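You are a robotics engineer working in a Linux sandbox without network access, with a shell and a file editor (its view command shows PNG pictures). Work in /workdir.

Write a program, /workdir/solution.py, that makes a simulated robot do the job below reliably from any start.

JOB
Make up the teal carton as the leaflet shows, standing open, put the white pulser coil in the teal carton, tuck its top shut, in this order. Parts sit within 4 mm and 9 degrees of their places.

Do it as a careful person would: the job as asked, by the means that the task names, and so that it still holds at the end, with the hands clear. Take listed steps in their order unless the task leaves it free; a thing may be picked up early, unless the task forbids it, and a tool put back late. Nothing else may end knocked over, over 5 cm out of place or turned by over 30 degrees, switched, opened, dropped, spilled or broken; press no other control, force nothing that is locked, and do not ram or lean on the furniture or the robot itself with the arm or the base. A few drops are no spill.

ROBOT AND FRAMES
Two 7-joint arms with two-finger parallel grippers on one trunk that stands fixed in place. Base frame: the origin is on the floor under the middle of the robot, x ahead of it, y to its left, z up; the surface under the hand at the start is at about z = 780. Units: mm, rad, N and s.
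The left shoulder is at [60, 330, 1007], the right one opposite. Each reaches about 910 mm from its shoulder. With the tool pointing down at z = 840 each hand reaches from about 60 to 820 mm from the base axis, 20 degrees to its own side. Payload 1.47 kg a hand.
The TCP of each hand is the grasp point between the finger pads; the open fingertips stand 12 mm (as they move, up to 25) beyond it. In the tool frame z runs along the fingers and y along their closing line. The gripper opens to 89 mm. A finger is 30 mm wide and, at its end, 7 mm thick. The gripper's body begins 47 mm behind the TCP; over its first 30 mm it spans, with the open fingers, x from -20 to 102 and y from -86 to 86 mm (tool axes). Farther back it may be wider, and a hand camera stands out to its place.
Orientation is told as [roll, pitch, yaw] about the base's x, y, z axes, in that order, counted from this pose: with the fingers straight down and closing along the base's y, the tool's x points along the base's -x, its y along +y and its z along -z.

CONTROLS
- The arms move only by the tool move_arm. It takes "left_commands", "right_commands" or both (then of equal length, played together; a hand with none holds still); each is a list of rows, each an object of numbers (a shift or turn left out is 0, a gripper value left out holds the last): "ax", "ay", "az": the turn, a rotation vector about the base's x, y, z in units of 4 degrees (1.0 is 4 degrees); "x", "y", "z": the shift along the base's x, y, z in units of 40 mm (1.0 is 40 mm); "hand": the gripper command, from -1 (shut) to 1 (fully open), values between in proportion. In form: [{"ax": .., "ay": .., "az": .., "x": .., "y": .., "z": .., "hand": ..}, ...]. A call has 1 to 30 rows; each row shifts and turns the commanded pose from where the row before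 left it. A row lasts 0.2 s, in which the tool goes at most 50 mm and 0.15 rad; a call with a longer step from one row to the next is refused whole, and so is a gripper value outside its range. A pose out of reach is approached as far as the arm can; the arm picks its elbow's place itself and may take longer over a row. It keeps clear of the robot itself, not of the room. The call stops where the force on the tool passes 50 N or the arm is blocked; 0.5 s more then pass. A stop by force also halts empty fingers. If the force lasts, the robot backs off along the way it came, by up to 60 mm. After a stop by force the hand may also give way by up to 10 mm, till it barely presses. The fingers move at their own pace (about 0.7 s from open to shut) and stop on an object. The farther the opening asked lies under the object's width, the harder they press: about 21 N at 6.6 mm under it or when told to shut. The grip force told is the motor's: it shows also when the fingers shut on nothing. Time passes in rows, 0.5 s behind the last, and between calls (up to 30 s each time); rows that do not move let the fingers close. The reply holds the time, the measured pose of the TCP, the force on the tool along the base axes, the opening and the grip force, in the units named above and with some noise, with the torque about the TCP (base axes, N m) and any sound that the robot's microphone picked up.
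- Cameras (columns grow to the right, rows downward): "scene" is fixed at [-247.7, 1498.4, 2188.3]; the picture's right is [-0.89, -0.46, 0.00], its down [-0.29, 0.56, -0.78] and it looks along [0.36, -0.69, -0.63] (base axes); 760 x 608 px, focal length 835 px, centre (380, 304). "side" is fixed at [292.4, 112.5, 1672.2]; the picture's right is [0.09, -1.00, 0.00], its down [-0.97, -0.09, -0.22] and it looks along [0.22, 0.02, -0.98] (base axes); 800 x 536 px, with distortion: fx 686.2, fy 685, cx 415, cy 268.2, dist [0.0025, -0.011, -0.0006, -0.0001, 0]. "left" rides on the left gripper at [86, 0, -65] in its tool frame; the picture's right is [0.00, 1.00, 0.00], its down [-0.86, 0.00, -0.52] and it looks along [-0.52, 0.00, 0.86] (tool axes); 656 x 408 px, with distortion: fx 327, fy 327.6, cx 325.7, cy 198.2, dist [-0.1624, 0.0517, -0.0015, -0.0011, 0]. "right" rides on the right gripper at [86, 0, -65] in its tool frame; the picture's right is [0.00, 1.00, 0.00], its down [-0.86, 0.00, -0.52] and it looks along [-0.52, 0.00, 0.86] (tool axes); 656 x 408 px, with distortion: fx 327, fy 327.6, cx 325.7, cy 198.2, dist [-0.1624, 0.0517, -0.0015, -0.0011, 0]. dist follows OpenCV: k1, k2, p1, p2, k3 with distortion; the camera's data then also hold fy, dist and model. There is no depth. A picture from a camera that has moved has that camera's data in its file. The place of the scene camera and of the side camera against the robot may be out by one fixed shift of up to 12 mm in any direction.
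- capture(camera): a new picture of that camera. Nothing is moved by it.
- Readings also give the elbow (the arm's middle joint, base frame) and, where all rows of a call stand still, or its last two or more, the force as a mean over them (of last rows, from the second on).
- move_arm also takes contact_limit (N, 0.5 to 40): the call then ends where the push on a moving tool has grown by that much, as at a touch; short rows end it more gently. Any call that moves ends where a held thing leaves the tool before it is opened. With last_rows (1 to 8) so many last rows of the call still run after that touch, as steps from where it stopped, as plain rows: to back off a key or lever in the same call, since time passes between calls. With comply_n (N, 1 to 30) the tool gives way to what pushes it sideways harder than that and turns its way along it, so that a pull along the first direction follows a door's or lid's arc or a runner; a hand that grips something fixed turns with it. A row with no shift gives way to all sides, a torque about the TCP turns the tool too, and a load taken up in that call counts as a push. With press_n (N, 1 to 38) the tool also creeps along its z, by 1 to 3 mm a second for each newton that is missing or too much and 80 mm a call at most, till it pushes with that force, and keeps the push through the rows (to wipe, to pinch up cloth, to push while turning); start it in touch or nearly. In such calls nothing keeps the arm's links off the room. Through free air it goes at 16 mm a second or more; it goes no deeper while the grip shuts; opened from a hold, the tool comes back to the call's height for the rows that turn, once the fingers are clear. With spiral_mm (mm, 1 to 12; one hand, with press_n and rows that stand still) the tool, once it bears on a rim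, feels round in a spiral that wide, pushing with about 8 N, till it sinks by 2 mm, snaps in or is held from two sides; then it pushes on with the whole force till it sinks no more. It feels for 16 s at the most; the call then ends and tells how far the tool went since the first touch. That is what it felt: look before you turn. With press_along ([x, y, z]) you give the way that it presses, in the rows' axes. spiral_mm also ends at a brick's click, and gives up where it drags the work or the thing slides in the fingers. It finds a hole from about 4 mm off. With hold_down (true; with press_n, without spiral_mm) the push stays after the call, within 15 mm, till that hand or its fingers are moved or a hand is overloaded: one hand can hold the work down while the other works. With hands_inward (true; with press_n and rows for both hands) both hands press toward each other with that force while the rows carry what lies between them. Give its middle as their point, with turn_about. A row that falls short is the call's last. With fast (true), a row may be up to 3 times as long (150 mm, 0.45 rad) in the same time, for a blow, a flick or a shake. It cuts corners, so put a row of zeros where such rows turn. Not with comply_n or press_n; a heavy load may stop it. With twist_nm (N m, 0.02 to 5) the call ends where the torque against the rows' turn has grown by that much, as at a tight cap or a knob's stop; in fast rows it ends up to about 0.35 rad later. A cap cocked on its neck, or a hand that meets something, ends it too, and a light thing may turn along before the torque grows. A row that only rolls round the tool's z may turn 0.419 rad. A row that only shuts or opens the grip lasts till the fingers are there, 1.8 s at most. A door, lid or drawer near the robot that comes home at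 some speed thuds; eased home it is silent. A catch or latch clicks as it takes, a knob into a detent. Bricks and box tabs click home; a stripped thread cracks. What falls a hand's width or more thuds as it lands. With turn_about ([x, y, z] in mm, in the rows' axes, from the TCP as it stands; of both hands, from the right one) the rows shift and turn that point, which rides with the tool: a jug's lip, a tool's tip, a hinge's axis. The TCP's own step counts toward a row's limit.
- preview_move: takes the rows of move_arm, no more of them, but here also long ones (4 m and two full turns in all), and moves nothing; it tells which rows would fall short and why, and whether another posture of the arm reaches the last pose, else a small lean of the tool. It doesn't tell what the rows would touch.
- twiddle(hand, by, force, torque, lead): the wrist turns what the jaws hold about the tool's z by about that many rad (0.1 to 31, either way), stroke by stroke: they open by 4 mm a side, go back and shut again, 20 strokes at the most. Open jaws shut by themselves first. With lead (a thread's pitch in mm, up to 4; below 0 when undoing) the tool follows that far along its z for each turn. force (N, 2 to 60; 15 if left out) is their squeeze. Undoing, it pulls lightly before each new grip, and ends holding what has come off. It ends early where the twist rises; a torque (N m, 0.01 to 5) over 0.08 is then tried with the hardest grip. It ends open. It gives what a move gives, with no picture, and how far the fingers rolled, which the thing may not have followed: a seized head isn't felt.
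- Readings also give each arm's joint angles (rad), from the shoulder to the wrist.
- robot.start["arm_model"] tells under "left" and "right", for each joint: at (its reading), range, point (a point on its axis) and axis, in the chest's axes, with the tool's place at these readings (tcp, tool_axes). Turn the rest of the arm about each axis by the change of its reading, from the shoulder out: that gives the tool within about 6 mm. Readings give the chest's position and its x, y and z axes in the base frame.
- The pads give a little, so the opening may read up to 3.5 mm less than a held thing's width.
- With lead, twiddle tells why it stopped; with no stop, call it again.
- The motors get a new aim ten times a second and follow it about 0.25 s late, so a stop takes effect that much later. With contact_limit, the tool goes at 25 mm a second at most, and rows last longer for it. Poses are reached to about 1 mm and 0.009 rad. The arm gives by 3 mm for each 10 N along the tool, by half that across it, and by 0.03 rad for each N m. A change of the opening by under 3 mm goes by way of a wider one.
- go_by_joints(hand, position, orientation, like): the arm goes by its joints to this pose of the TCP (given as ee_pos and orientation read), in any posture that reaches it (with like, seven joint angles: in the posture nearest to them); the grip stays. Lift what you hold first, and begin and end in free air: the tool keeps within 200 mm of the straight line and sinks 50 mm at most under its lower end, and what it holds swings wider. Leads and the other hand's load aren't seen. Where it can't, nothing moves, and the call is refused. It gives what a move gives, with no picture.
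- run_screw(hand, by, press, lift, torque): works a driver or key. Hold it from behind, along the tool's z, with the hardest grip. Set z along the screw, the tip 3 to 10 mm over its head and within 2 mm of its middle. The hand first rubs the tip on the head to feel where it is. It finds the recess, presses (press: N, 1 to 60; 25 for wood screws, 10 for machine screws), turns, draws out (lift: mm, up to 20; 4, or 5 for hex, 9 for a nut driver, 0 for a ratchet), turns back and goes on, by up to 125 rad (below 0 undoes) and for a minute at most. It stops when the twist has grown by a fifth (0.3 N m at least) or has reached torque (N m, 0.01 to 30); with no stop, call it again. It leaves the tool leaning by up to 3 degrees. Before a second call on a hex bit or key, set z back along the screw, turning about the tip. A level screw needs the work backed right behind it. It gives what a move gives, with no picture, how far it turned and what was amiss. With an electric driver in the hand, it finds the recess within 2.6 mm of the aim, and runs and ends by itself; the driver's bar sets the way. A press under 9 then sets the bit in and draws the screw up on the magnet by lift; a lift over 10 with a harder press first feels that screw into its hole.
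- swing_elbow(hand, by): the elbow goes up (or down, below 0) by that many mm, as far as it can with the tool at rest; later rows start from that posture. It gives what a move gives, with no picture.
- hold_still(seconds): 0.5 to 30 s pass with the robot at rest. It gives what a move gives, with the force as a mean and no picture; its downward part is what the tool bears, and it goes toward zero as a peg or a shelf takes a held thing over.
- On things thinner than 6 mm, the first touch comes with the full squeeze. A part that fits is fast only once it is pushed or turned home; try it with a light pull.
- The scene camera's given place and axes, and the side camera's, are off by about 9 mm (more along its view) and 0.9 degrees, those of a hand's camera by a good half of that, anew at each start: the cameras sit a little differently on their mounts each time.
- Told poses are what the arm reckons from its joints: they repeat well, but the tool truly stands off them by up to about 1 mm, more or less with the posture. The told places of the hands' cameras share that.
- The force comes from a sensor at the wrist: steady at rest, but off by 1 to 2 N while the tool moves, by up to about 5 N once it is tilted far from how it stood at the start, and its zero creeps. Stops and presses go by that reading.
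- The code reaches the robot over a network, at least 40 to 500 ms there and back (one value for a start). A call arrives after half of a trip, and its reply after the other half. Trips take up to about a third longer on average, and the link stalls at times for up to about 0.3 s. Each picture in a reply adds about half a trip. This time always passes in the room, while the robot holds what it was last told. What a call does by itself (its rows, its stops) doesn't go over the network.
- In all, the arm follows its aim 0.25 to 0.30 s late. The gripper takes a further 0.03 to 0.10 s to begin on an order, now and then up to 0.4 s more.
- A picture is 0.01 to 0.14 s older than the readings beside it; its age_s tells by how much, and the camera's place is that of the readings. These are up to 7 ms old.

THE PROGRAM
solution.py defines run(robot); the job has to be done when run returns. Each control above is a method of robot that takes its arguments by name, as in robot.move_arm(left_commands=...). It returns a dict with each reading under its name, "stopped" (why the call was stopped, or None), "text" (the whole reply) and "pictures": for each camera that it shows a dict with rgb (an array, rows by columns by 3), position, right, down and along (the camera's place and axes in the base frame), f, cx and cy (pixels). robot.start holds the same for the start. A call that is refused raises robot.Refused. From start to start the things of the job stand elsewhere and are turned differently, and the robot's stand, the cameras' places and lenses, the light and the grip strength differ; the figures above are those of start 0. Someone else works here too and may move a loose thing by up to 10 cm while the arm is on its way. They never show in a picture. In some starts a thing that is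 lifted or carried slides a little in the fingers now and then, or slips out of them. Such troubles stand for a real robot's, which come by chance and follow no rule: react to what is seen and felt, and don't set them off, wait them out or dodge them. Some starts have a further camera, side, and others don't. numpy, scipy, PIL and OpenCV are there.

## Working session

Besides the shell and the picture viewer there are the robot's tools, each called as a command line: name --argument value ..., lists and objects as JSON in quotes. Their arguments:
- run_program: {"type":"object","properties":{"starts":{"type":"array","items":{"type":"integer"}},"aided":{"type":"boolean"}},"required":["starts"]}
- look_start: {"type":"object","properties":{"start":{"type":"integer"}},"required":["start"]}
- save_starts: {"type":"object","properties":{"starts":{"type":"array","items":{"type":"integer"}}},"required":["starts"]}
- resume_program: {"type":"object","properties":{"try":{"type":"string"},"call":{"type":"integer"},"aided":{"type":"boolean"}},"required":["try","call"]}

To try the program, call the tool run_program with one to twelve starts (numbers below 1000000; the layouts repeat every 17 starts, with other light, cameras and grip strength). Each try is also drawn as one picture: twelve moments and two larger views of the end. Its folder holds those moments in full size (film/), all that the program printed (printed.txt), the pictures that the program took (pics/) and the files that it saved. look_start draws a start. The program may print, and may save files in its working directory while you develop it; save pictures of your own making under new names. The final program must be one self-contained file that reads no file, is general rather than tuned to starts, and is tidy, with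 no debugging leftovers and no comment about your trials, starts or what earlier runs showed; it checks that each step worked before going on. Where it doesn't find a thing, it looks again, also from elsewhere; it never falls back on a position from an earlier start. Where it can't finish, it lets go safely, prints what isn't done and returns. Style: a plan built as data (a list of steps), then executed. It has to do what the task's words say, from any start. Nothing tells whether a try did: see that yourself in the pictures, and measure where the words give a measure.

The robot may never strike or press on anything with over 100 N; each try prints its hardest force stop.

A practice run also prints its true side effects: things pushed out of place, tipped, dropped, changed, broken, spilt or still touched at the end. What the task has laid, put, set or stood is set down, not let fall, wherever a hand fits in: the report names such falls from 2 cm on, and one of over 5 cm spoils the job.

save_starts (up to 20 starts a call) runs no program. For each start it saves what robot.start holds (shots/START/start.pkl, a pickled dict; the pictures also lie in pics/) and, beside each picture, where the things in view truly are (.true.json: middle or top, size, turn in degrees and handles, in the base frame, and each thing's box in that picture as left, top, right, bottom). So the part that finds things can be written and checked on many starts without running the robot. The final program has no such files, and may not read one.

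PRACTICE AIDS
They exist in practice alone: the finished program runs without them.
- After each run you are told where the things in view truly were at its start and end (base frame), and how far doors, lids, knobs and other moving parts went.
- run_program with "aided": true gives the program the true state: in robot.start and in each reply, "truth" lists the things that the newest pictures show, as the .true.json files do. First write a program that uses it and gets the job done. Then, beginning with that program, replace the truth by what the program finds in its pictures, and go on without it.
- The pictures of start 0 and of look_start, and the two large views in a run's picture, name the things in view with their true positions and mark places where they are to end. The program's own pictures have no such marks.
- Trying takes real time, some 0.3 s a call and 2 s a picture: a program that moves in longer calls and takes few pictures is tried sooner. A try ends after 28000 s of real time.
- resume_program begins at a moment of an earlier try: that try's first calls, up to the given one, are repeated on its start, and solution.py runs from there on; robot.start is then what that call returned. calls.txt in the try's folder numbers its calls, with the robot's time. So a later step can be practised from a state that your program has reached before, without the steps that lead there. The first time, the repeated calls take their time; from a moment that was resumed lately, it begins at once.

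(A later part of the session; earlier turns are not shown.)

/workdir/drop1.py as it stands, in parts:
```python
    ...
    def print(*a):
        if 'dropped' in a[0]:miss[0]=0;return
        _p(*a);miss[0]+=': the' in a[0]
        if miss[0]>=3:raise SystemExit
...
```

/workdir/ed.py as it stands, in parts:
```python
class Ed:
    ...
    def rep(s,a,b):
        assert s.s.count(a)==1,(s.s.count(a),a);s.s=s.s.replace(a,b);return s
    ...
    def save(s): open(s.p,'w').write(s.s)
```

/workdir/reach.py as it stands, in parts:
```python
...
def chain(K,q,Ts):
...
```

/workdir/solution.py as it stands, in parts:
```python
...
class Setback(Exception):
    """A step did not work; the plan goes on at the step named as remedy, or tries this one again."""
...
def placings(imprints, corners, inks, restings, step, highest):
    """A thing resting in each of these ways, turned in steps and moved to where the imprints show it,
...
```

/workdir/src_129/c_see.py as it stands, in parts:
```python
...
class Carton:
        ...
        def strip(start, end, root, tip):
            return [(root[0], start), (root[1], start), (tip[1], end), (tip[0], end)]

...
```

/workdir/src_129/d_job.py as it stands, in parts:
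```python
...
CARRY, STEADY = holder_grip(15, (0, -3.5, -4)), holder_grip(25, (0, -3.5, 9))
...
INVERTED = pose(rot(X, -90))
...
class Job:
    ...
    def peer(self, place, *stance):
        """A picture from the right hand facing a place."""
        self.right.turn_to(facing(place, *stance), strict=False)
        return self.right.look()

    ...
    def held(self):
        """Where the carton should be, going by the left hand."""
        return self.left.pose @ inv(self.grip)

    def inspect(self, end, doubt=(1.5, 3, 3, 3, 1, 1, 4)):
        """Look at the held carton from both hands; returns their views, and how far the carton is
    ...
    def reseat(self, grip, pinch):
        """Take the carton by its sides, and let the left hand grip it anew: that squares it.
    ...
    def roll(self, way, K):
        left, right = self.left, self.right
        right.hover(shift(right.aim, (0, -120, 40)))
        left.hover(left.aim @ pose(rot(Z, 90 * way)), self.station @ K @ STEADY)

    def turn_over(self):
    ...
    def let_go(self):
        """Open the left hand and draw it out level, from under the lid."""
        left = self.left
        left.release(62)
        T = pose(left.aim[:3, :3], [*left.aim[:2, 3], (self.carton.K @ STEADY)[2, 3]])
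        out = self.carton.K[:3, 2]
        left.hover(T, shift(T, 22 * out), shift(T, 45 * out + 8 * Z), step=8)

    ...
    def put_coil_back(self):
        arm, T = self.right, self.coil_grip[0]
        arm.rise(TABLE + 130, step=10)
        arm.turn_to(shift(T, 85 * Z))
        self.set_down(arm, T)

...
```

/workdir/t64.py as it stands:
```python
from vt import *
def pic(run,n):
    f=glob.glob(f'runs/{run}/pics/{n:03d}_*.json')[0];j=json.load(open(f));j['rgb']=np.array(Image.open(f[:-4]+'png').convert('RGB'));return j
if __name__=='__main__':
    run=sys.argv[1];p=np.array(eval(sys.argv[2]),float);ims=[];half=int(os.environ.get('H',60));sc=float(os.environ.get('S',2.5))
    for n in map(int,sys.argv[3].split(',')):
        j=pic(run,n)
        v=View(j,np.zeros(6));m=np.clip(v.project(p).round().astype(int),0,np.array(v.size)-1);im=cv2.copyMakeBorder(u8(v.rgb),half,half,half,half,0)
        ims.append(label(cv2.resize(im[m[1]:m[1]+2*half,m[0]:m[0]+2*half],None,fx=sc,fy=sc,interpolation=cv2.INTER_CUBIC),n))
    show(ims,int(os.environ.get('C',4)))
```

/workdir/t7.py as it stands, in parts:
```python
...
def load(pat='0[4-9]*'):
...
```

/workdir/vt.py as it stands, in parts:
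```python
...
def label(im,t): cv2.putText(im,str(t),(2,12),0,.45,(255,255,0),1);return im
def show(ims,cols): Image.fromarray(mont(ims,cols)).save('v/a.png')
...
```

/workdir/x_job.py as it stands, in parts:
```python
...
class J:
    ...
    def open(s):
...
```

```bash
cd /workdir && python3 - <<'E'
import re,glob
rows=[]
for f in sorted(glob.glob('runs/*/printed.txt')):
    r=f.split('/')[1]
    if not r[:3].isdigit() or int(r[:3])<50:continue
    for l in open(f):
        m=re.match(r'(\d+) (\w+):',l)
        if not m or m[2] in('lift_carton','find_carton','put_blank_back','find_blank','survey','sight_blank','open_blank'):continue
        for q,e in re.findall(r'q(0\.\d+) \[([^\]]*)\]',l):
            e=[float(x) for x in re.split('[ ,]+',e.strip())]
            if float(q)<0.53:rows.append((float(q),m[2],r,max(map(abs,e[:3])),max(map(abs,e[3:]))))
for r in sorted(rows):print(*r)
E
```

```text
0.06 put_coil 065_start23 1.0 1.0
0.19 steady 054_start12 19.0 1.0
0.2 steady 054_start12 19.0 1.0
0.21 steady 054_start12 19.0 1.0
0.39 tuckt 079_start41 1.0 3.0
0.4 put_coil 065_start25 1.0 1.0
0.41 steady 130_start103 1.2 1.0
0.45 tuckt 079_start41 1.0 1.0
0.46 tuckt 079_start41 1.0 2.0
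0.47 square 065_start21 1.0 1.0
0.48 lift_tube 054_start14 6.0 14.0
0.48 put_coil 065_start22 0.0 1.0
0.48 steady 112_start80 1.0 1.0
0.48 tuckb 112_start76 1.0 1.0
0.49 put_coil 065_start18 1.0 2.0
0.49 square 065_start21 0.0 1.0
0.49 tuckt 079_start41 1.0 0.0
0.5 tuckt 079_start41 2.0 1.0
0.51 lift_tube 054_start10 5.0 15.0
0.51 square 112_start74 3.0 0.0
0.51 tuckb 112_start79 1.0 1.0
0.52 put_coil 065_start21 1.0 2.0
0.52 steady 075_start35 1.0 1.0
0.52 tuckb 065_start21 4.0 2.0
0.52 tuckb 095_start56 2.0 2.0
0.52 tuckt 079_start41 1.0 1.0
```

```bash
cd /workdir && python3 - <<'E'
from ed import Ed
Ed('d_job').rep('''        if share < 0.4:
            raise Setback("the carton is not seen in the left hand")''','''        if share < 0.28:
            raise Setback("the carton is not seen in the left hand")''').rep('''        if share < 0.5 or np.linalg.norm(off[:3, 3]) > 12''','''        if share < 0.37 or np.linalg.norm(off[:3, 3]) > 12''').rep('''        if share < 0.35:
            self.put_coil_back()''','''        if share < 0.3:
            self.put_coil_back()''').rep('''        self.inspect("top", (1.5, 1, 3, 1, 1, 1))
''','''        try:
            self.inspect("top", (1.5, 1, 3, 1, 1, 1))
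        except Setback:
            self.let_go()
            raise
''').rep('''    def turn_over(self):
        self.reseat(STEADY, 41)''','''    def turn_over(self):
        if self.held[2, 1] > 0:        # it can only be gripped anew bottom up
            self.roll(-1, INVERTED)
            self.inspect("bottom", (1.5, 5, 5, 6, 1, 1, 2))
        self.reseat(STEADY, 41)''').rep('''            self.roll(-1, INVERTED)
            self.inspect("bottom", (1.5, 5, 5, 6, 1, 1, 2))
            raise Setback("the carton has slid''','''            raise Setback("the carton has slid''').rep('''            return [self.peer(place, 180, toward + turn, tilt) for turn, tilt in ((-130, lean), (0, 5), (120, lean))]
''','''            stances = (toward - 130, lean), (toward, 5), (toward + 120, lean)
            return [self.peer(place, 180, *stance) for stance in stances]
''').save()
Ed('c_see').rep('''    return max(chain(*(placings(pair, corners, inks, restings, 8, 0) for pair in pairs)), key=lambda found: found[0])
''','''    guesses = chain(*(placings(pair, corners, inks, restings, 8, 0) for pair in pairs))
    return max(guesses, key=lambda guess: guess[0])
''').save()
E
./mk.py final; awk 'length>116{print FILENAME": "FNR": "length}' solution.py; sed -n '/    def turn_over/,/    # ---/p' src/d_job.py; sed -n '/    def open_blank/,/    def sight_lying/p' src/d_job.py | sed -n '28,50p'; cp solution.py final_131.py; rm -rf src_131; cp -r src src_131
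```

```text
    def turn_over(self):
        if self.held[2, 1] > 0:        # it can only be gripped anew bottom up
            self.roll(-1, INVERTED)
            self.inspect("bottom", (1.5, 5, 5, 6, 1, 1, 2))
        self.reseat(STEADY, 41)
        self.roll(1, UPRIGHT)
        _, off, turn = self.inspect("top")
        if abs(off).max() > 5 or abs(turn).max() > 5:
            raise Setback("the carton has slid in the fingers")
        toward_camera = max(turn[0] + off[2] / 2, 0)   # the right hand leans away by as much
        self.E = self.E @ pose(rot(X, -toward_camera))

    # ------------------------------------------------------------ the carton on its spot
        arm.move(first_finger(-push, -deep, steep), first_finger(-push, -deep, deep / 2), gripping,
                 step=5, turn=0.03, contact_limit=8)
        if fresh:                      # the grip stalls till the hand rises
            arm.grip(37)
            rises = [shift(arm.aim, D[:3, :3] @ by) for by in ((0, 0, 3), (0, 0, 7), (8, 0, 36.7))]
            arm.attempt(*rises, both(24, 58, 2, 37), step=45)
            arm.attempt(both(22, 57, 12, 37), both(18.8, 54.6, 22, 37), step=10)
        else:                          # its lowest corner stays on the rest's block
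            path = []
            for gap in np.linspace(min(2 * edge - 1, 85), 37, 13):
                half = np.degrees(np.arccos(gap / 2 / SIDE))
                lean = min(half, 22 if way > 0 else 34)
                x, _, z = rot(Y, -lean) @ Z * SIDE * np.sin(np.radians(half))
                path.append(both(38 + x, 15.5 + z, lean, gap))
            arm.attempt(*path, turn=0.15)
        if arm.gap > 80:
            arm.move(gripping[0], step=10, contact_limit=3)
            arm.grip(OPEN)
            arm.back_off(50, step=10)
            raise Setback("the flat carton does not open", "find the blank")
        self.link.wait(1)
        arm.move(both(19, 50, 22, 48), both(17, 46, 20, 58), both(14, 44, 12, 68), both(14, 44, 0, 76),
                 step=10, turn=0.05)
```

run_program --starts '[108,109,110,111,112,120]'

```text
start 108: the program ran to its end; ended at 406 s after 255 calls; force stops 0; side effects: none; picture: runs/131_start108/film.png
truly, at the start (base frame, mm): white pulser coil middle [583.0, 18.0, 790.0], turned 40.0 degrees; teal carton top [516.0, 143.0, 819.0], turned 150.0 degrees; left box flap middle [456.0, -280.0, 912.0], turned to -18.0 degrees (shut 90.0, open -18.0); back box flap middle [565.0, -194.0, 915.0], turned to -18.0 degrees (shut 90.0, open -18.0); sealed carton middle [495.0, -233.0, 850.0], turned 0.0 degrees; sealed carton middle [542.0, -233.0, 850.0], turned 0.0 degrees; sealed carton middle [495.0, -280.0, 850.0], turned 0.0 degrees; sealed carton middle [542.0, -280.0, 850.0], turned 0.0 degrees; sealed carton middle [588.0, -233.0, 850.0], turned 0.0 degrees; sealed carton middle [495.0, -326.0, 850.0], turned 0.0 degrees; sealed carton middle [588.0, -280.0, 850.0], turned 0.0 degrees; sealed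 carton middle [542.0, -326.0, 850.0], turned 0.0 degrees; bottom tuck middle [490.0, 98.0, 796.0], turned to -0.0 degrees (shut 90.0, open 0.0); front box flap middle [565.0, -366.0, 915.0], turned to -18.0 degrees (shut 90.0, open -18.0); full outer box middle [565.0, -280.0, 830.0], turned 0.0 degrees; sealed carton middle [635.0, -233.0, 850.0], turned 0.0 degrees
truly, at the end (base frame, mm): teal carton middle [457.0, -24.0, 803.0], turned -66.0 degrees; white pulser coil middle [476.0, -18.0, 792.0], turned -68.0 degrees; teal carton top [478.0, -15.0, 783.0], turned -66.0 degrees; blank rest middle [510.0, 170.0, 789.0], turned -120.0 degrees; top far-side dust flap middle [474.0, -4.0, 825.0], turned to 89.3 degrees (shut 90.0, open 0.0); carton panel middle [469.0, 6.0, 803.0], turned to 91.0 degrees (shut 0.0, open 90.0); top lid middle [477.0, -15.0, 826.0], turned to 90.0 degrees (shut 90.0, open 0.0); top label-side dust flap middle [481.0, -26.0, 824.0], turned to 94.9 degrees (shut 90.0, open 0.0); top tuck middle [459.0, -23.0, 819.0], turned to 99.3 degrees (shut 90.0, open 0.0); carton panel middle [498.0, -6.0, 803.0], turned to 91.0 degrees (shut 0.0, open 90.0); side panel middle [487.0, -35.0, 803.0], turned to 91.0 degrees (shut 0.0, open 90.0); bottom far-side dust flap middle [472.0, -5.0, 781.0], turned to 89.3 degrees (shut 90.0, open 0.0); bottom tuck middle [496.0, -7.0, 787.0], turned to 103.9 degrees (shut 90.0, open 0.0); bottom lid middle [478.0, -15.0, 780.0], turned to 90.0 degrees (shut 90.0, open 0.0); back box flap middle [565.0, -194.0, 915.0], turned to -18.0 degrees (shut 90.0, open -18.0); bottom label-side dust flap middle [483.0, -25.0, 781.0], turned to 89.4 degrees (shut 90.0, open 0.0)
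truly, parts that move: left box flap turns from 90 (shut) to -18 (open) degrees: -18 at the start, -18 to -18 on the way, -18 at the end; back box flap turns from 90 (shut) to -18 (open) degrees: -18 at the start, -18 to -18 on the way, -18 at the end; bottom tuck turns from 90 (shut) to 0 (open) degrees: -0 at the start, -0 to 103.9 on the way, 103.9 at the end; front box flap turns from 90 (shut) to -18 (open) degrees: -18 at the start, -18 to -18 on the way, -18 at the end; right box flap turns from 90 (shut) to -18 (open) degrees: -18 at the start, -18 to -18 on the way, -18 at the end; bottom label-side dust flap turns from 90 (shut) to 0 (open) degrees: -0 at the start, -0 to 90.9 on the way, 89.4 at the end; bottom lid turns from 90 (shut) to 0 (open) degrees: -0 at the start, -58 to 90 on the way, 90 at the end; bottom far-side dust flap turns from 90 (shut) to 0 (open) degrees: 0 at the start, 0 to 89.4 on the way, 89.3 at the end
put the coil in: the coil does not go into the carton
tuck the top shut: the tuck does not point at the slot
The coil is in the carton, and the carton is shut.

start 109: the program ran to its end; ended at 397 s after 261 calls; force stops 0; side effects: none; picture: runs/131_start109/film.png
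truly, at the start (base frame, mm): white pulser coil middle [592.0, -78.0, 790.0], turned 136.0 degrees; teal carton top [508.0, 138.0, 819.0], turned -113.0 degrees; top tuck middle [406.0, 133.0, 802.0], turned to 0.0 degrees (shut 90.0, open 0.0); top far-side dust flap middle [459.0, 157.0, 800.0], turned to 0.0 degrees (shut 90.0, open 0.0); top lid middle [431.0, 123.0, 802.0], turned to 0.0 degrees (shut 90.0, open 0.0); carton panel middle [489.0, 146.0, 800.0], turned to 6.0 degrees (shut 0.0, open 90.0); carton panel middle [472.0, 105.0, 802.0], turned to 6.0 degrees (shut 0.0, open 90.0); side panel middle [472.0, 105.0, 799.0], turned to 6.0 degrees (shut 0.0, open 90.0); blank rest middle [482.0, 128.0, 789.0], turned -23.0 degrees; bottom far-side dust flap middle [519.0, 134.0, 799.0], turned to 0.0 degrees (shut 90.0, open 0.0); bottom lid middle [530.0, 129.0, 796.0], turned to -0.0 degrees (shut 90.0, open 0.0); bottom label-side dust flap middle [502.0, 92.0, 799.0], turned to -0.0 degrees (shut 90.0, open 0.0); bottom tuck middle [556.0, 118.0, 796.0], turned to -0.0 degrees (shut 90.0, open 0.0); carton leaflet middle [753.0, 154.0, 913.0], turned -47.0 degrees; back box flap middle [784.0, -127.0, 915.0], turned to -18.0 degrees (shut 90.0, open -18.0)
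truly, at the end (base frame, mm): teal carton middle [541.0, 62.0, 803.0], turned -77.0 degrees; white pulser coil middle [563.0, 67.0, 792.0], turned -78.0 degrees; teal carton top [563.0, 67.0, 783.0], turned -77.0 degrees; blank rest middle [482.0, 128.0, 789.0], turned -23.0 degrees; top far-side dust flap middle [561.0, 78.0, 825.0], turned to 89.3 degrees (shut 90.0, open 0.0); carton panel middle [558.0, 89.0, 803.0], turned to 90.7 degrees (shut 0.0, open 90.0); top lid middle [563.0, 67.0, 826.0], turned to 90.0 degrees (shut 90.0, open 0.0); top tuck middle [543.0, 63.0, 819.0], turned to 103.5 degrees (shut 90.0, open 0.0); carton panel middle [584.0, 72.0, 803.0], turned to 90.7 degrees (shut 0.0, open 90.0); bottom far-side dust flap middle [559.0, 78.0, 781.0], turned to 89.3 degrees (shut 90.0, open 0.0); side panel middle [568.0, 45.0, 803.0], turned to 90.7 degrees (shut 0.0, open 90.0); bottom tuck middle [582.0, 71.0, 787.0], turned to 102.5 degrees (shut 90.0, open 0.0); bottom lid middle [563.0, 67.0, 780.0], turned to 90.0 degrees (shut 90.0, open 0.0); bottom label-side dust flap middle [566.0, 57.0, 781.0], turned to 89.4 degrees (shut 90.0, open 0.0); carton leaflet middle [753.0, 154.0, 913.0], turned -47.0 degrees; back box flap middle [784.0, -127.0, 915.0], turned to -18.0 degrees (shut 90.0, open -18.0)
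truly, parts that move: top tuck turns from 90 (shut) to 0 (open) degrees: 0 at the start, 0 to 103.5 on the way, 103.5 at the end; top far-side dust flap turns from 90 (shut) to 0 (open) degrees: 0 at the start, 0 to 99 on the way, 89.3 at the end; top lid turns from 90 (shut) to 0 (open) degrees: 0 at the start, -87.7 to 90 on the way, 90 at the end; carton panel turns from 0 (shut) to 90 (open) degrees: 6 at the start, 6 to 6 on the way, 6 at the end; carton panel turns from 0 (shut) to 90 (open) degrees: 6 at the start, 6 to 6 on the way, 6 at the end; side panel turns from 0 (shut) to 90 (open) degrees: 6 at the start, 6 to 131.7 on the way, 90.7 at the end; bottom far-side dust flap turns from 90 (shut) to 0 (open) degrees: 0 at the start, 0 to 89.4 on the way, 89.3 at the end; bottom lid turns from 90 (shut) to 0 (open) degrees: -0 at the start, -69.1 to 90 on the way, 90 at the end
tuck the bottom shut: the tuck does not point at the slot
pick up the coil: the coil has been moved
The coil is in the carton, and the carton is shut.

start 110: the program ran to its end; ended at 415 s after 226 calls; force stops 0; side effects: none; picture: runs/131_start110/film.png
truly, at the start (base frame, mm): white pulser coil middle [598.0, -93.0, 790.0], turned -67.0 degrees; teal carton top [558.0, -6.0, 819.0], turned 156.0 degrees; back box flap middle [565.0, -344.0, 915.0], turned to -18.0 degrees (shut 90.0, open -18.0); left box flap middle [456.0, -430.0, 912.0], turned to -18.0 degrees (shut 90.0, open -18.0); sealed carton middle [495.0, -383.0, 850.0], turned 0.0 degrees; top tuck middle [555.0, 97.0, 802.0], turned to 0.0 degrees (shut 90.0, open 0.0); top lid middle [544.0, 72.0, 802.0], turned to 0.0 degrees (shut 90.0, open 0.0); carton panel middle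 [526.0, 31.0, 802.0], turned to 6.0 degrees (shut 0.0, open 90.0); sealed carton middle [542.0, -383.0, 850.0], turned 0.0 degrees; side panel middle [526.0, 31.0, 799.0], turned to 6.0 degrees (shut 0.0, open 90.0); sealed carton middle [495.0, -430.0, 850.0], turned 0.0 degrees; bottom label-side dust flap middle [512.0, 2.0, 799.0], turned to -0.0 degrees (shut 90.0, open 0.0); top far-side dust flap middle [578.0, 43.0, 800.0], turned to 0.0 degrees (shut 90.0, open 0.0); sealed carton middle [588.0, -383.0, 850.0], turned 0.0 degrees; carton panel middle [566.0, 13.0, 800.0], turned to 6.0 degrees (shut 0.0, open 90.0); sealed carton middle [542.0, -430.0, 850.0], turned 0.0 degrees
truly, at the end (base frame, mm): teal carton middle [459.0, 116.0, 803.0], turned -76.0 degrees; white pulser coil middle [481.0, 122.0, 792.0], turned -79.0 degrees; teal carton top [481.0, 121.0, 783.0], turned -76.0 degrees; top far-side dust flap middle [479.0, 132.0, 825.0], turned to 89.3 degrees (shut 90.0, open 0.0); top lid middle [481.0, 121.0, 826.0], turned to 90.0 degrees (shut 90.0, open 0.0); carton panel middle [475.0, 143.0, 803.0], turned to 90.4 degrees (shut 0.0, open 90.0); top tuck middle [462.0, 117.0, 819.0], turned to 103.6 degrees (shut 90.0, open 0.0); carton panel middle [502.0, 127.0, 803.0], turned to 90.4 degrees (shut 0.0, open 90.0); side panel middle [486.0, 99.0, 803.0], turned to 90.4 degrees (shut 0.0, open 90.0); bottom far-side dust flap middle [477.0, 132.0, 781.0], turned to 89.4 degrees (shut 90.0, open 0.0); bottom tuck middle [500.0, 126.0, 787.0], turned to 104.7 degrees (shut 90.0, open 0.0); bottom lid middle [481.0, 121.0, 780.0], turned to 90.0 degrees (shut 90.0, open 0.0); bottom label-side dust flap middle [484.0, 111.0, 781.0], turned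 to 89.3 degrees (shut 90.0, open 0.0); blank rest middle [549.0, 20.0, 789.0], turned -114.0 degrees; carton leaflet middle [747.0, -65.0, 913.0], turned -88.0 degrees
truly, parts that move: back box flap turns from 90 (shut) to -18 (open) degrees: -18 at the start, -18 to -18 on the way, -18 at the end; left box flap turns from 90 (shut) to -18 (open) degrees: -18 at the start, -18 to -18 on the way, -18 at the end; top tuck turns from 90 (shut) to 0 (open) degrees: 0 at the start, 0 to 103.6 on the way, 103.6 at the end; top lid turns from 90 (shut) to 0 (open) degrees: 0 at the start, -94.7 to 90 on the way, 90 at the end; carton panel turns from 0 (shut) to 90 (open) degrees: 6 at the start, 6 to 6 on the way, 6 at the end; side panel turns from 0 (shut) to 90 (open) degrees: 6 at the start, 6 to 90.6 on the way, 90.4 at the end; bottom label-side dust flap turns from 90 (shut) to 0 (open) degrees: -0 at the start, -0 to 100 on the way, 89.3 at the end; top far-side dust flap turns from 90 (shut) to 0 (open) degrees: 0 at the start, 0 to 100 on the way, 89.3 at the end
The coil is in the carton, and the carton is shut.

start 111: the program ran to its end; ended at 340 s after 228 calls; force stops 0; side effects: none; picture: runs/131_start111/film.png
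truly, at the start (base frame, mm): white pulser coil middle [530.0, 56.0, 790.0], turned 94.0 degrees; teal carton top [571.0, 212.0, 819.0], turned 171.0 degrees; back box flap middle [565.0, -194.0, 915.0], turned to -18.0 degrees (shut 90.0, open -18.0); left box flap middle [456.0, -280.0, 912.0], turned to -18.0 degrees (shut 90.0, open -18.0); sealed carton middle [495.0, -233.0, 850.0], turned 0.0 degrees; sealed carton middle [542.0, -233.0, 850.0], turned 0.0 degrees; bottom tuck middle [563.0, 161.0, 796.0], turned to -0.0 degrees (shut 90.0, open 0.0); carton leaflet middle [744.0, 62.0, 913.0], turned -92.0 degrees; sealed carton middle [588.0, -233.0, 850.0], turned 0.0 degrees; bottom label-side dust flap middle [524.0, 208.0, 799.0], turned to -0.0 degrees (shut 90.0, open 0.0); top lid middle [538.0, 283.0, 802.0], turned to 0.0 degrees (shut 90.0, open 0.0); top tuck middle [542.0, 311.0, 802.0], turned to 0.0 degrees (shut 90.0, open 0.0); bottom lid middle [567.0, 189.0, 796.0], turned to -0.0 degrees (shut 90.0, open 0.0); carton panel middle [531.0, 239.0, 802.0], turned to 6.0 degrees (shut 0.0, open 90.0); bottom far-side dust flap middle [570.0, 200.0, 799.0], turned to 0.0 degrees (shut 90.0, open 0.0); sealed carton middle [495.0, -280.0, 850.0], turned 0.0 degrees
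truly, at the end (base frame, mm): teal carton middle [449.0, 129.0, 803.0], turned -70.0 degrees; white pulser coil middle [471.0, 137.0, 792.0], turned 110.0 degrees; teal carton top [470.0, 136.0, 783.0], turned -70.0 degrees; top far-side dust flap middle [468.0, 148.0, 825.0], turned to 89.3 degrees (shut 90.0, open 0.0); carton panel middle [463.0, 158.0, 803.0], turned to 92.0 degrees (shut 0.0, open 90.0); top lid middle [470.0, 138.0, 826.0], turned to 90.0 degrees (shut 90.0, open 0.0); top label-side dust flap middle [472.0, 126.0, 825.0], turned to 91.2 degrees (shut 90.0, open 0.0); top tuck middle [451.0, 131.0, 819.0], turned to 98.8 degrees (shut 90.0, open 0.0); carton panel middle [491.0, 145.0, 803.0], turned to 92.0 degrees (shut 0.0, open 90.0); bottom far-side dust flap middle [466.0, 147.0, 781.0], turned to 89.3 degrees (shut 90.0, open 0.0); blank rest middle [555.0, 236.0, 789.0], turned -99.0 degrees; side panel middle [478.0, 116.0, 803.0], turned to 92.0 degrees (shut 0.0, open 90.0); bottom tuck middle [489.0, 143.0, 787.0], turned to 100.4 degrees (shut 90.0, open 0.0); bottom lid middle [470.0, 136.0, 780.0], turned to 90.0 degrees (shut 90.0, open 0.0); bottom label-side dust flap middle [475.0, 127.0, 781.0], turned to 89.5 degrees (shut 90.0, open 0.0); carton leaflet middle [744.0, 62.0, 913.0], turned -92.0 degrees
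truly, parts that move: back box flap turns from 90 (shut) to -18 (open) degrees: -18 at the start, -18 to -18 on the way, -18 at the end; left box flap turns from 90 (shut) to -18 (open) degrees: -18 at the start, -18 to -18 on the way, -18 at the end; bottom tuck turns from 90 (shut) to 0 (open) degrees: -0 at the start, -0 to 100.6 on the way, 100.4 at the end; bottom label-side dust flap turns from 90 (shut) to 0 (open) degrees: -0 at the start, -0 to 91.1 on the way, 89.5 at the end; top lid turns from 90 (shut) to 0 (open) degrees: 0 at the start, -95 to 90 on the way, 90 at the end; top tuck turns from 90 (shut) to 0 (open) degrees: 0 at the start, 0 to 101.6 on the way, 98.8 at the end; bottom lid turns from 90 (shut) to 0 (open) degrees: -0 at the start, -58.5 to 90 on the way, 90 at the end; carton panel turns from 0 (shut) to 90 (open) degrees: 6 at the start, 6 to 6 on the way, 6 at the end
The coil is in the carton, and the carton is shut.

start 112: the program ran to its end; ended at 486 s after 305 calls; force stops 0; side effects: none; picture: runs/131_start112/film.png
truly, at the start (base frame, mm): white pulser coil middle [540.0, 52.0, 790.0], turned 23.0 degrees; teal carton top [554.0, 163.0, 819.0], turned 170.0 degrees; back box flap middle [565.0, -244.0, 915.0], turned to -18.0 degrees (shut 90.0, open -18.0); left box flap middle [456.0, -330.0, 912.0], turned to -18.0 degrees (shut 90.0, open -18.0); sealed carton middle [495.0, -283.0, 850.0], turned 0.0 degrees; top lid middle [522.0, 235.0, 802.0], turned to 0.0 degrees (shut 90.0, open 0.0); top tuck middle [527.0, 262.0, 802.0], turned to 0.0 degrees (shut 90.0, open 0.0); carton panel middle [514.0, 191.0, 802.0], turned to 6.0 degrees (shut 0.0, open 90.0); side panel middle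 [514.0, 191.0, 799.0], turned to 6.0 degrees (shut 0.0, open 90.0); sealed carton middle [495.0, -330.0, 850.0], turned 0.0 degrees; bottom label-side dust flap middle [507.0, 160.0, 799.0], turned to -0.0 degrees (shut 90.0, open 0.0); sealed carton middle [542.0, -330.0, 850.0], turned 0.0 degrees; top far-side dust flap middle [562.0, 215.0, 800.0], turned to 0.0 degrees (shut 90.0, open 0.0); carton panel middle [558.0, 183.0, 800.0], turned to 6.0 degrees (shut 0.0, open 90.0); bottom tuck middle [544.0, 112.0, 796.0], turned to -0.0 degrees (shut 90.0, open 0.0); blank rest middle [539.0, 187.0, 789.0], turned -100.0 degrees
truly, at the end (base frame, mm): teal carton middle [453.0, -67.0, 803.0], turned -66.0 degrees; white pulser coil middle [473.0, -58.0, 792.0], turned -68.0 degrees; teal carton top [473.0, -58.0, 783.0], turned -66.0 degrees; top far-side dust flap middle [470.0, -49.0, 825.0], turned to 89.3 degrees (shut 90.0, open 0.0); top lid middle [474.0, -60.0, 826.0], turned to 90.0 degrees (shut 90.0, open 0.0); carton panel middle [465.0, -39.0, 803.0], turned to 88.0 degrees (shut 0.0, open 90.0); top tuck middle [455.0, -68.0, 819.0], turned to 100.0 degrees (shut 90.0, open 0.0); side panel middle [483.0, -80.0, 803.0], turned to 88.0 degrees (shut 0.0, open 90.0); carton panel middle [494.0, -51.0, 803.0], turned to 88.0 degrees (shut 0.0, open 90.0); bottom far-side dust flap middle [468.0, -49.0, 781.0], turned to 89.4 degrees (shut 90.0, open 0.0); bottom tuck middle [492.0, -50.0, 787.0], turned to 100.2 degrees (shut 90.0, open 0.0); bottom lid middle [473.0, -58.0, 780.0], turned to 90.0 degrees (shut 90.0, open 0.0); bottom label-side dust flap middle [480.0, -69.0, 781.0], turned to 89.4 degrees (shut 90.0, open 0.0); back box flap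 middle [565.0, -244.0, 915.0], turned to -18.0 degrees (shut 90.0, open -18.0); blank rest middle [539.0, 187.0, 789.0], turned -101.0 degrees; sealed carton middle [495.0, -283.0, 850.0], turned 0.0 degrees
truly, parts that move: back box flap turns from 90 (shut) to -18 (open) degrees: -18 at the start, -18 to -18 on the way, -18 at the end; left box flap turns from 90 (shut) to -18 (open) degrees: -18 at the start, -18 to -18 on the way, -18 at the end; top lid turns from 90 (shut) to 0 (open) degrees: 0 at the start, -95 to 90 on the way, 90 at the end; top tuck turns from 90 (shut) to 0 (open) degrees: 0 at the start, 0 to 100.7 on the way, 100 at the end; carton panel turns from 0 (shut) to 90 (open) degrees: 6 at the start, 6 to 6 on the way, 6 at the end; side panel turns from 0 (shut) to 90 (open) degrees: 6 at the start, 6 to 131.9 on the way, 88 at the end; bottom label-side dust flap turns from 90 (shut) to 0 (open) degrees: -0 at the start, -0 to 100 on the way, 89.4 at the end; top far-side dust flap turns from 90 (shut) to 0 (open) degrees: 0 at the start, 0 to 100 on the way, 89.3 at the end
stand the carton: the left hand has lost its load
The coil is in the carton, and the carton is shut.

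start 120: the program ran to its end; ended at 409 s after 280 calls; force stops 0; side effects: none; picture: runs/131_start120/film.png
truly, at the start (base frame, mm): white pulser coil middle [534.0, -44.0, 790.0], turned 138.0 degrees; teal carton top [547.0, 56.0, 819.0], turned -180.0 degrees; back box flap middle [565.0, -344.0, 915.0], turned to -18.0 degrees (shut 90.0, open -18.0); left box flap middle [456.0, -430.0, 912.0], turned to -18.0 degrees (shut 90.0, open -18.0); sealed carton middle [495.0, -383.0, 850.0], turned 0.0 degrees; sealed carton middle [542.0, -383.0, 850.0], turned 0.0 degrees; sealed carton middle [495.0, -430.0, 850.0], turned 0.0 degrees; sealed carton middle [588.0, -383.0, 850.0], turned 0.0 degrees; top tuck middle [503.0, 149.0, 802.0], turned to 0.0 degrees (shut 90.0, open 0.0); top lid middle [503.0, 121.0, 802.0], turned to 0.0 degrees (shut 90.0, open 0.0); sealed carton middle [542.0, -430.0, 850.0], turned 0.0 degrees; carton panel middle [503.0, 76.0, 802.0], turned to 6.0 degrees (shut 0.0, open 90.0); side panel middle [503.0, 76.0, 799.0], turned to 6.0 degrees (shut 0.0, open 90.0); bottom tuck middle [548.0, 5.0, 796.0], turned to -0.0 degrees (shut 90.0, open 0.0); bottom label-side dust flap middle [502.0, 44.0, 799.0], turned to -0.0 degrees (shut 90.0, open 0.0); sealed carton middle [588.0, -430.0, 850.0], turned 0.0 degrees
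truly, at the end (base frame, mm): teal carton middle [476.0, -164.0, 803.0], turned -70.0 degrees; white pulser coil middle [497.0, -155.0, 792.0], turned 112.0 degrees; teal carton top [497.0, -156.0, 783.0], turned -70.0 degrees; top far-side dust flap middle [494.0, -144.0, 825.0], turned to 89.3 degrees (shut 90.0, open 0.0); carton panel middle [489.0, -135.0, 803.0], turned to 92.0 degrees (shut 0.0, open 90.0); top lid middle [496.0, -155.0, 826.0], turned to 90.0 degrees (shut 90.0, open 0.0); top label-side dust flap middle [499.0, -167.0, 824.0], turned to 94.0 degrees (shut 90.0, open 0.0); blank rest middle [528.0, 76.0, 789.0], turned -90.0 degrees; top tuck middle [477.0, -162.0, 819.0], turned to 99.4 degrees (shut 90.0, open 0.0); carton panel middle [517.0, -147.0, 803.0], turned to 92.0 degrees (shut 0.0, open 90.0); bottom far-side dust flap middle [492.0, -145.0, 781.0], turned to 89.3 degrees (shut 90.0, open 0.0); side panel middle [504.0, -177.0, 803.0], turned to 92.0 degrees (shut 0.0, open 90.0); bottom tuck middle [515.0, -149.0, 787.0], turned to 100.8 degrees (shut 90.0, open 0.0); bottom lid middle [497.0, -156.0, 780.0], turned to 90.0 degrees (shut 90.0, open 0.0); back box flap middle [565.0, -344.0, 915.0], turned to -18.0 degrees (shut 90.0, open -18.0); bottom label-side dust flap middle [501.0, -166.0, 781.0], turned to 89.4 degrees (shut 90.0, open 0.0)
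truly, parts that move: back box flap turns from 90 (shut) to -18 (open) degrees: -18 at the start, -18 to -18 on the way, -18 at the end; left box flap turns from 90 (shut) to -18 (open) degrees: -18 at the start, -18 to -18 on the way, -18 at the end; top tuck turns from 90 (shut) to 0 (open) degrees: 0 at the start, 0 to 105.4 on the way, 99.4 at the end; top lid turns from 90 (shut) to 0 (open) degrees: 0 at the start, -91.3 to 90 on the way, 90 at the end; carton panel turns from 0 (shut) to 90 (open) degrees: 6 at the start, 6 to 6 on the way, 6 at the end; side panel turns from 0 (shut) to 90 (open) degrees: 6 at the start, 6 to 132.3 on the way, 92 at the end; bottom tuck turns from 90 (shut) to 0 (open) degrees: -0 at the start, -0 to 100.8 on the way, 100.8 at the end; bottom label-side dust flap turns from 90 (shut) to 0 (open) degrees: -0 at the start, -0 to 93.7 on the way, 89.4 at the end
tuck the top shut: the tuck does not point at the slot
tuck the top shut: the right arm stopped: it fell short
The coil is in the carton, and the carton is shut.
```

```bash
cd /workdir && for s in 108 109 120; do echo == $s; ls runs/131_start$s/pics | grep png | sed 's/.png//;s/_right/r/;s/_left/l/' | tr '\n' ' '; echo; ls runs/131_start$s | tr '\n' ' '; echo; done; grep -c "does not point" runs/1[01]*/printed.txt runs/12*/printed.txt | grep -v ":0" | tr '\n' ' '; ls -d runs/11[2-6]* runs/12[59]* | wc -l
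```

```text
== 108
000l 000r 000_scene 000_side 005r 008r 010r 017r 019r 021r 028l 030l 033l 035l 037l 040l 053l 056l 065l 067r 079l 081r 091r 100r 101l 103r 113r 115r 118r 120r 122r 124r 129l 131r 144l 146r 155r 158r 180l 182r 187r 190r 194r 202r 208r 211l 213r 215l 217r 221l 223r 234l 237r 238l 240r 248r 251r 253r 255r 257r 264l 266r 274r 277r 279r 281r 285l 287r 291l 293r 
calls.txt film film.png pics printed.txt solution.py 
== 109
000l 000r 000_scene 000_side 005r 008r 010r 016r 019r 021r 027l 030l 032l 035l 037l 039l 053l 055l 065l 067r 078l 081r 090r 099r 100l 102r 112r 114r 117r 119r 121r 128l 130r 140r 142r 144r 146r 148r 153l 155r 168l 170r 179r 181r 202l 205r 210r 219r 221r 225r 228r 232r 239r 242l 244r 246l 248r 253l 255r 266l 268r 269l 271r 280r 282r 284r 286r 290l 292r 297l 299r 
calls.txt film film.png pics printed.txt solution.py 
== 120
000l 000r 000_scene 000_side 005r 008r 010r 016r 019r 021r 027l 030l 032l 035l 037l 039l 053l 055l 064l 066r 077l 080r 089r 098r 099l 101r 111r 113r 116r 118r 120r 122r 124r 129l 131r 144l 147r 156r 158r 180l 182r 188r 190r 194r 201r 203l 205r 207l 209r 214l 216r 227l 229r 230l 232r 241r 243r 245r 247r 249r 251r 258l 260r 269r 271r 273r 275r 277r 280r 284l 286r 299r 301r 303r 306r 310l 312r 316l 318r 
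calls.txt film film.png pics printed.txt solution.py 
runs/106_start66/printed.txt:1 runs/106_start67/printed.txt:1 runs/111_start73/printed.txt:1 runs/112_start81/printed.txt:1 runs/114_start86/printed.txt:1 runs/116_start94/printed.txt:1 runs/117_start106/printed.txt:1 runs/125_start75/printed.txt:1 41
```

View /workdir/runs/131_start120/film.png

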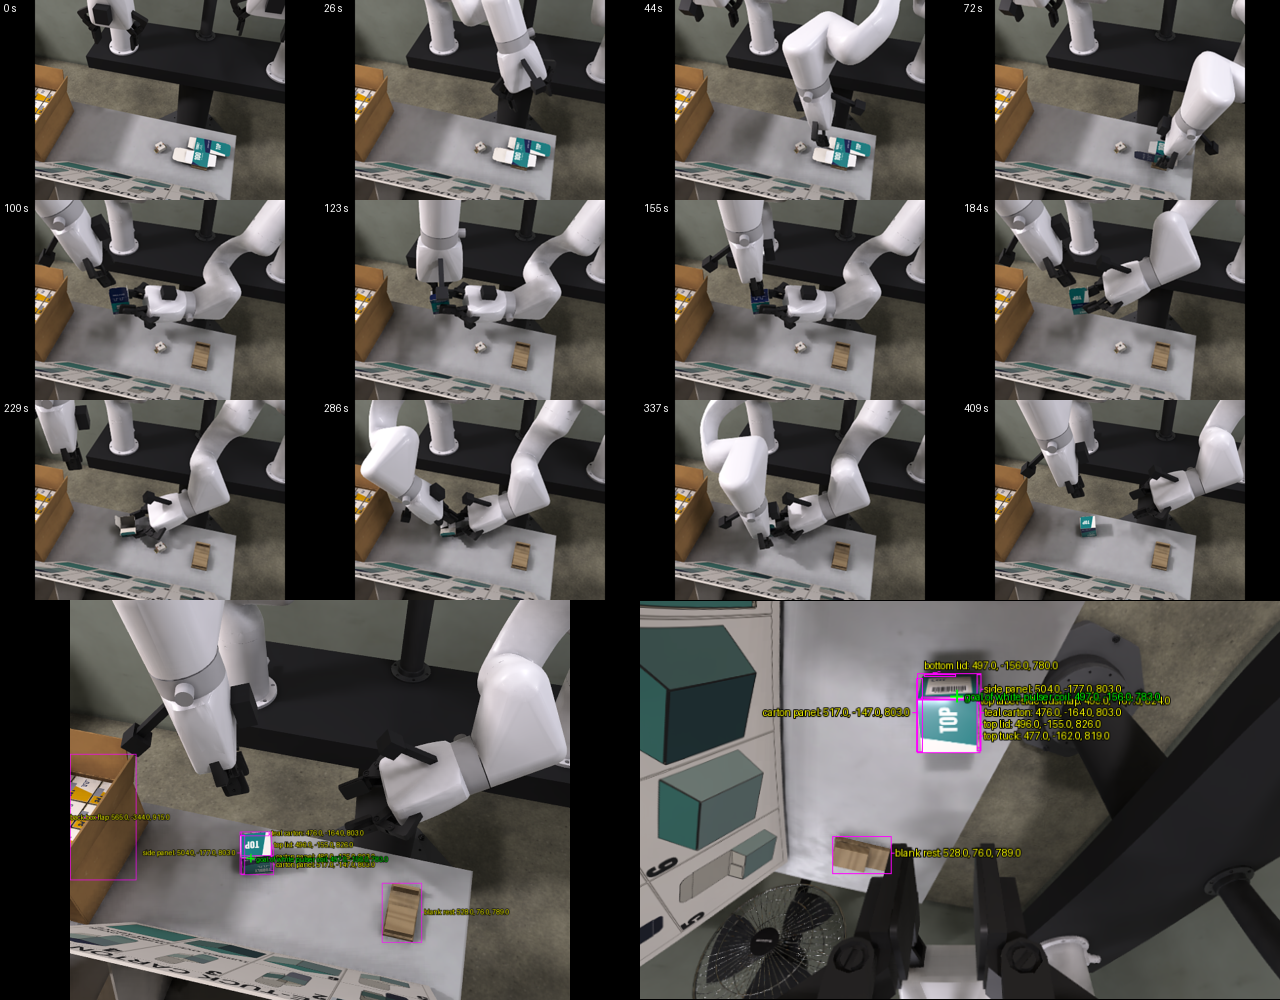

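```bash
cd /workdir && cat > t71.py <<'E'
from t64 import *
ims=[]
for run,ns in (('131_start120',(243,247,249,251,271,275,277,280,301,303,306,286)),('131_start108',(251,253,255,257,277,281)),('131_start109',(114,117,119,121,142,148))):
    for n in ns:
        j=pic(run,n);im=j['rgb'];cx=im.shape[1]//2
        ims.append(label(cv2.resize(np.ascontiguousarray(im[130:300,cx-85:cx+85]),None,fx=1.5,fy=1.5,interpolation=cv2.INTER_CUBIC),f'{run[-3:]} {n}'))
show(ims,6)
E
python3 t71.py
```

```text
(no output)
```

View /workdir/v/a.png

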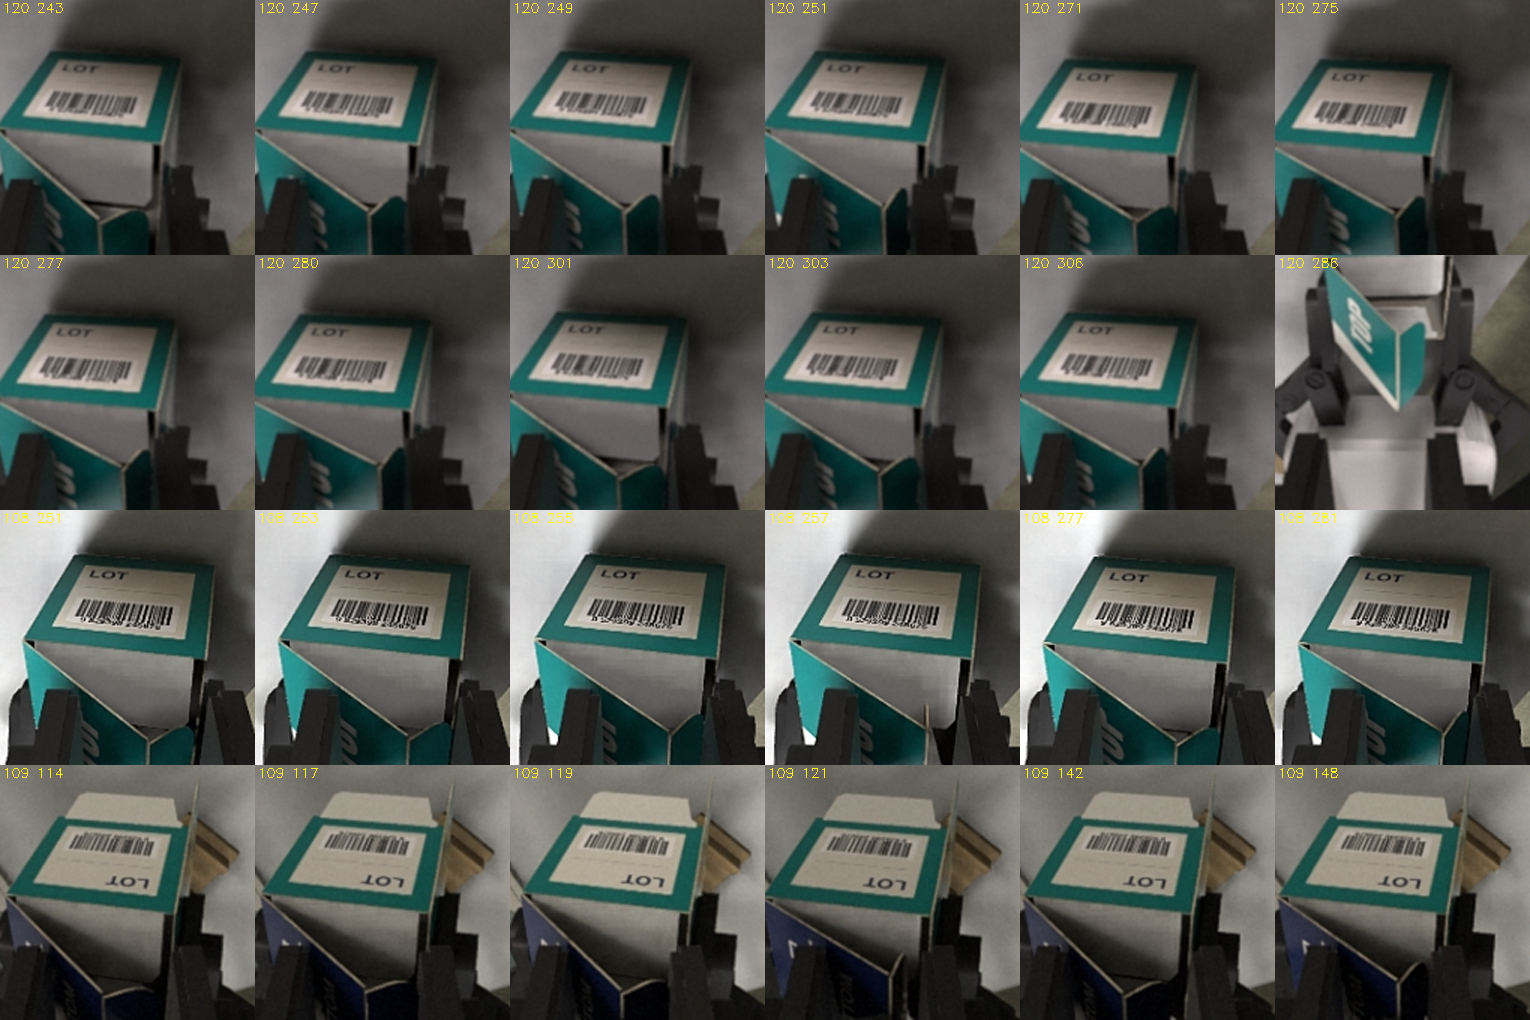

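```bash
cd /workdir && sed -n '226,262p' runs/131_start120/calls.txt | tr '\n' ';'; echo; python3 - <<'E'
import json,glob
for n in (269,271,273,275,277,280,284,286):
    j=json.load(open(glob.glob(f'runs/131_start120/pics/{n}_*.json')[0]));print(n,{k:v for k,v in j.items() if k in('position','time','clock','t')},list(j)[:14] if n==269 else '')
E
```

```text
226 333.8 s move_arm;227 334.6 s move_arm;228 336.7 s move_arm;229 340.1 s move_arm;230 341.8 s move_arm;231 343.0 s move_arm;232 346.0 s move_arm;233 346.1 s capture;234 348.3 s move_arm;235 348.4 s capture;236 350.0 s move_arm;237 350.1 s capture;238 351.1 s move_arm;239 351.2 s capture;240 352.9 s move_arm;241 353.0 s capture;242 354.6 s move_arm;243 354.7 s capture;244 356.9 s move_arm;245 358.4 s move_arm;246 360.0 s move_arm;247 360.1 s capture;248 361.5 s move_arm;249 361.6 s capture;250 366.5 s move_arm;251 372.1 s move_arm;252 373.7 s hold_still;253 375.7 s move_arm;254 377.1 s move_arm;255 378.0 s move_arm;256 380.0 s move_arm;257 383.5 s move_arm;258 385.1 s move_arm;259 386.4 s move_arm;260 389.0 s move_arm;261 389.1 s capture;262 390.7 s move_arm;
269 {'position': [510.8, -253.2, 919.8]} ['position', 'right', 'down', 'along', 'f', 'cx', 'cy', 'fy', 'dist', 'model', 'age_s']
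271 {'position': [504.3, -254.6, 917.5]} 
273 {'position': [504.2, -254.6, 917.5]} 
275 {'position': [504.3, -254.6, 917.5]} 
277 {'position': [504.3, -254.6, 917.5]} 
280 {'position': [504.3, -254.6, 917.5]} 
284 {'position': [479.3, -106.1, 915.4]} 
286 {'position': [544.0, -274.4, 958.9]} 
```

```bash
cd /workdir && cat > solution.py <<'E'
def run(robot):
    s = robot.start
    print(s["text"][:900])
    robot.capture(camera="right")
E
```

```text
(no output)
```

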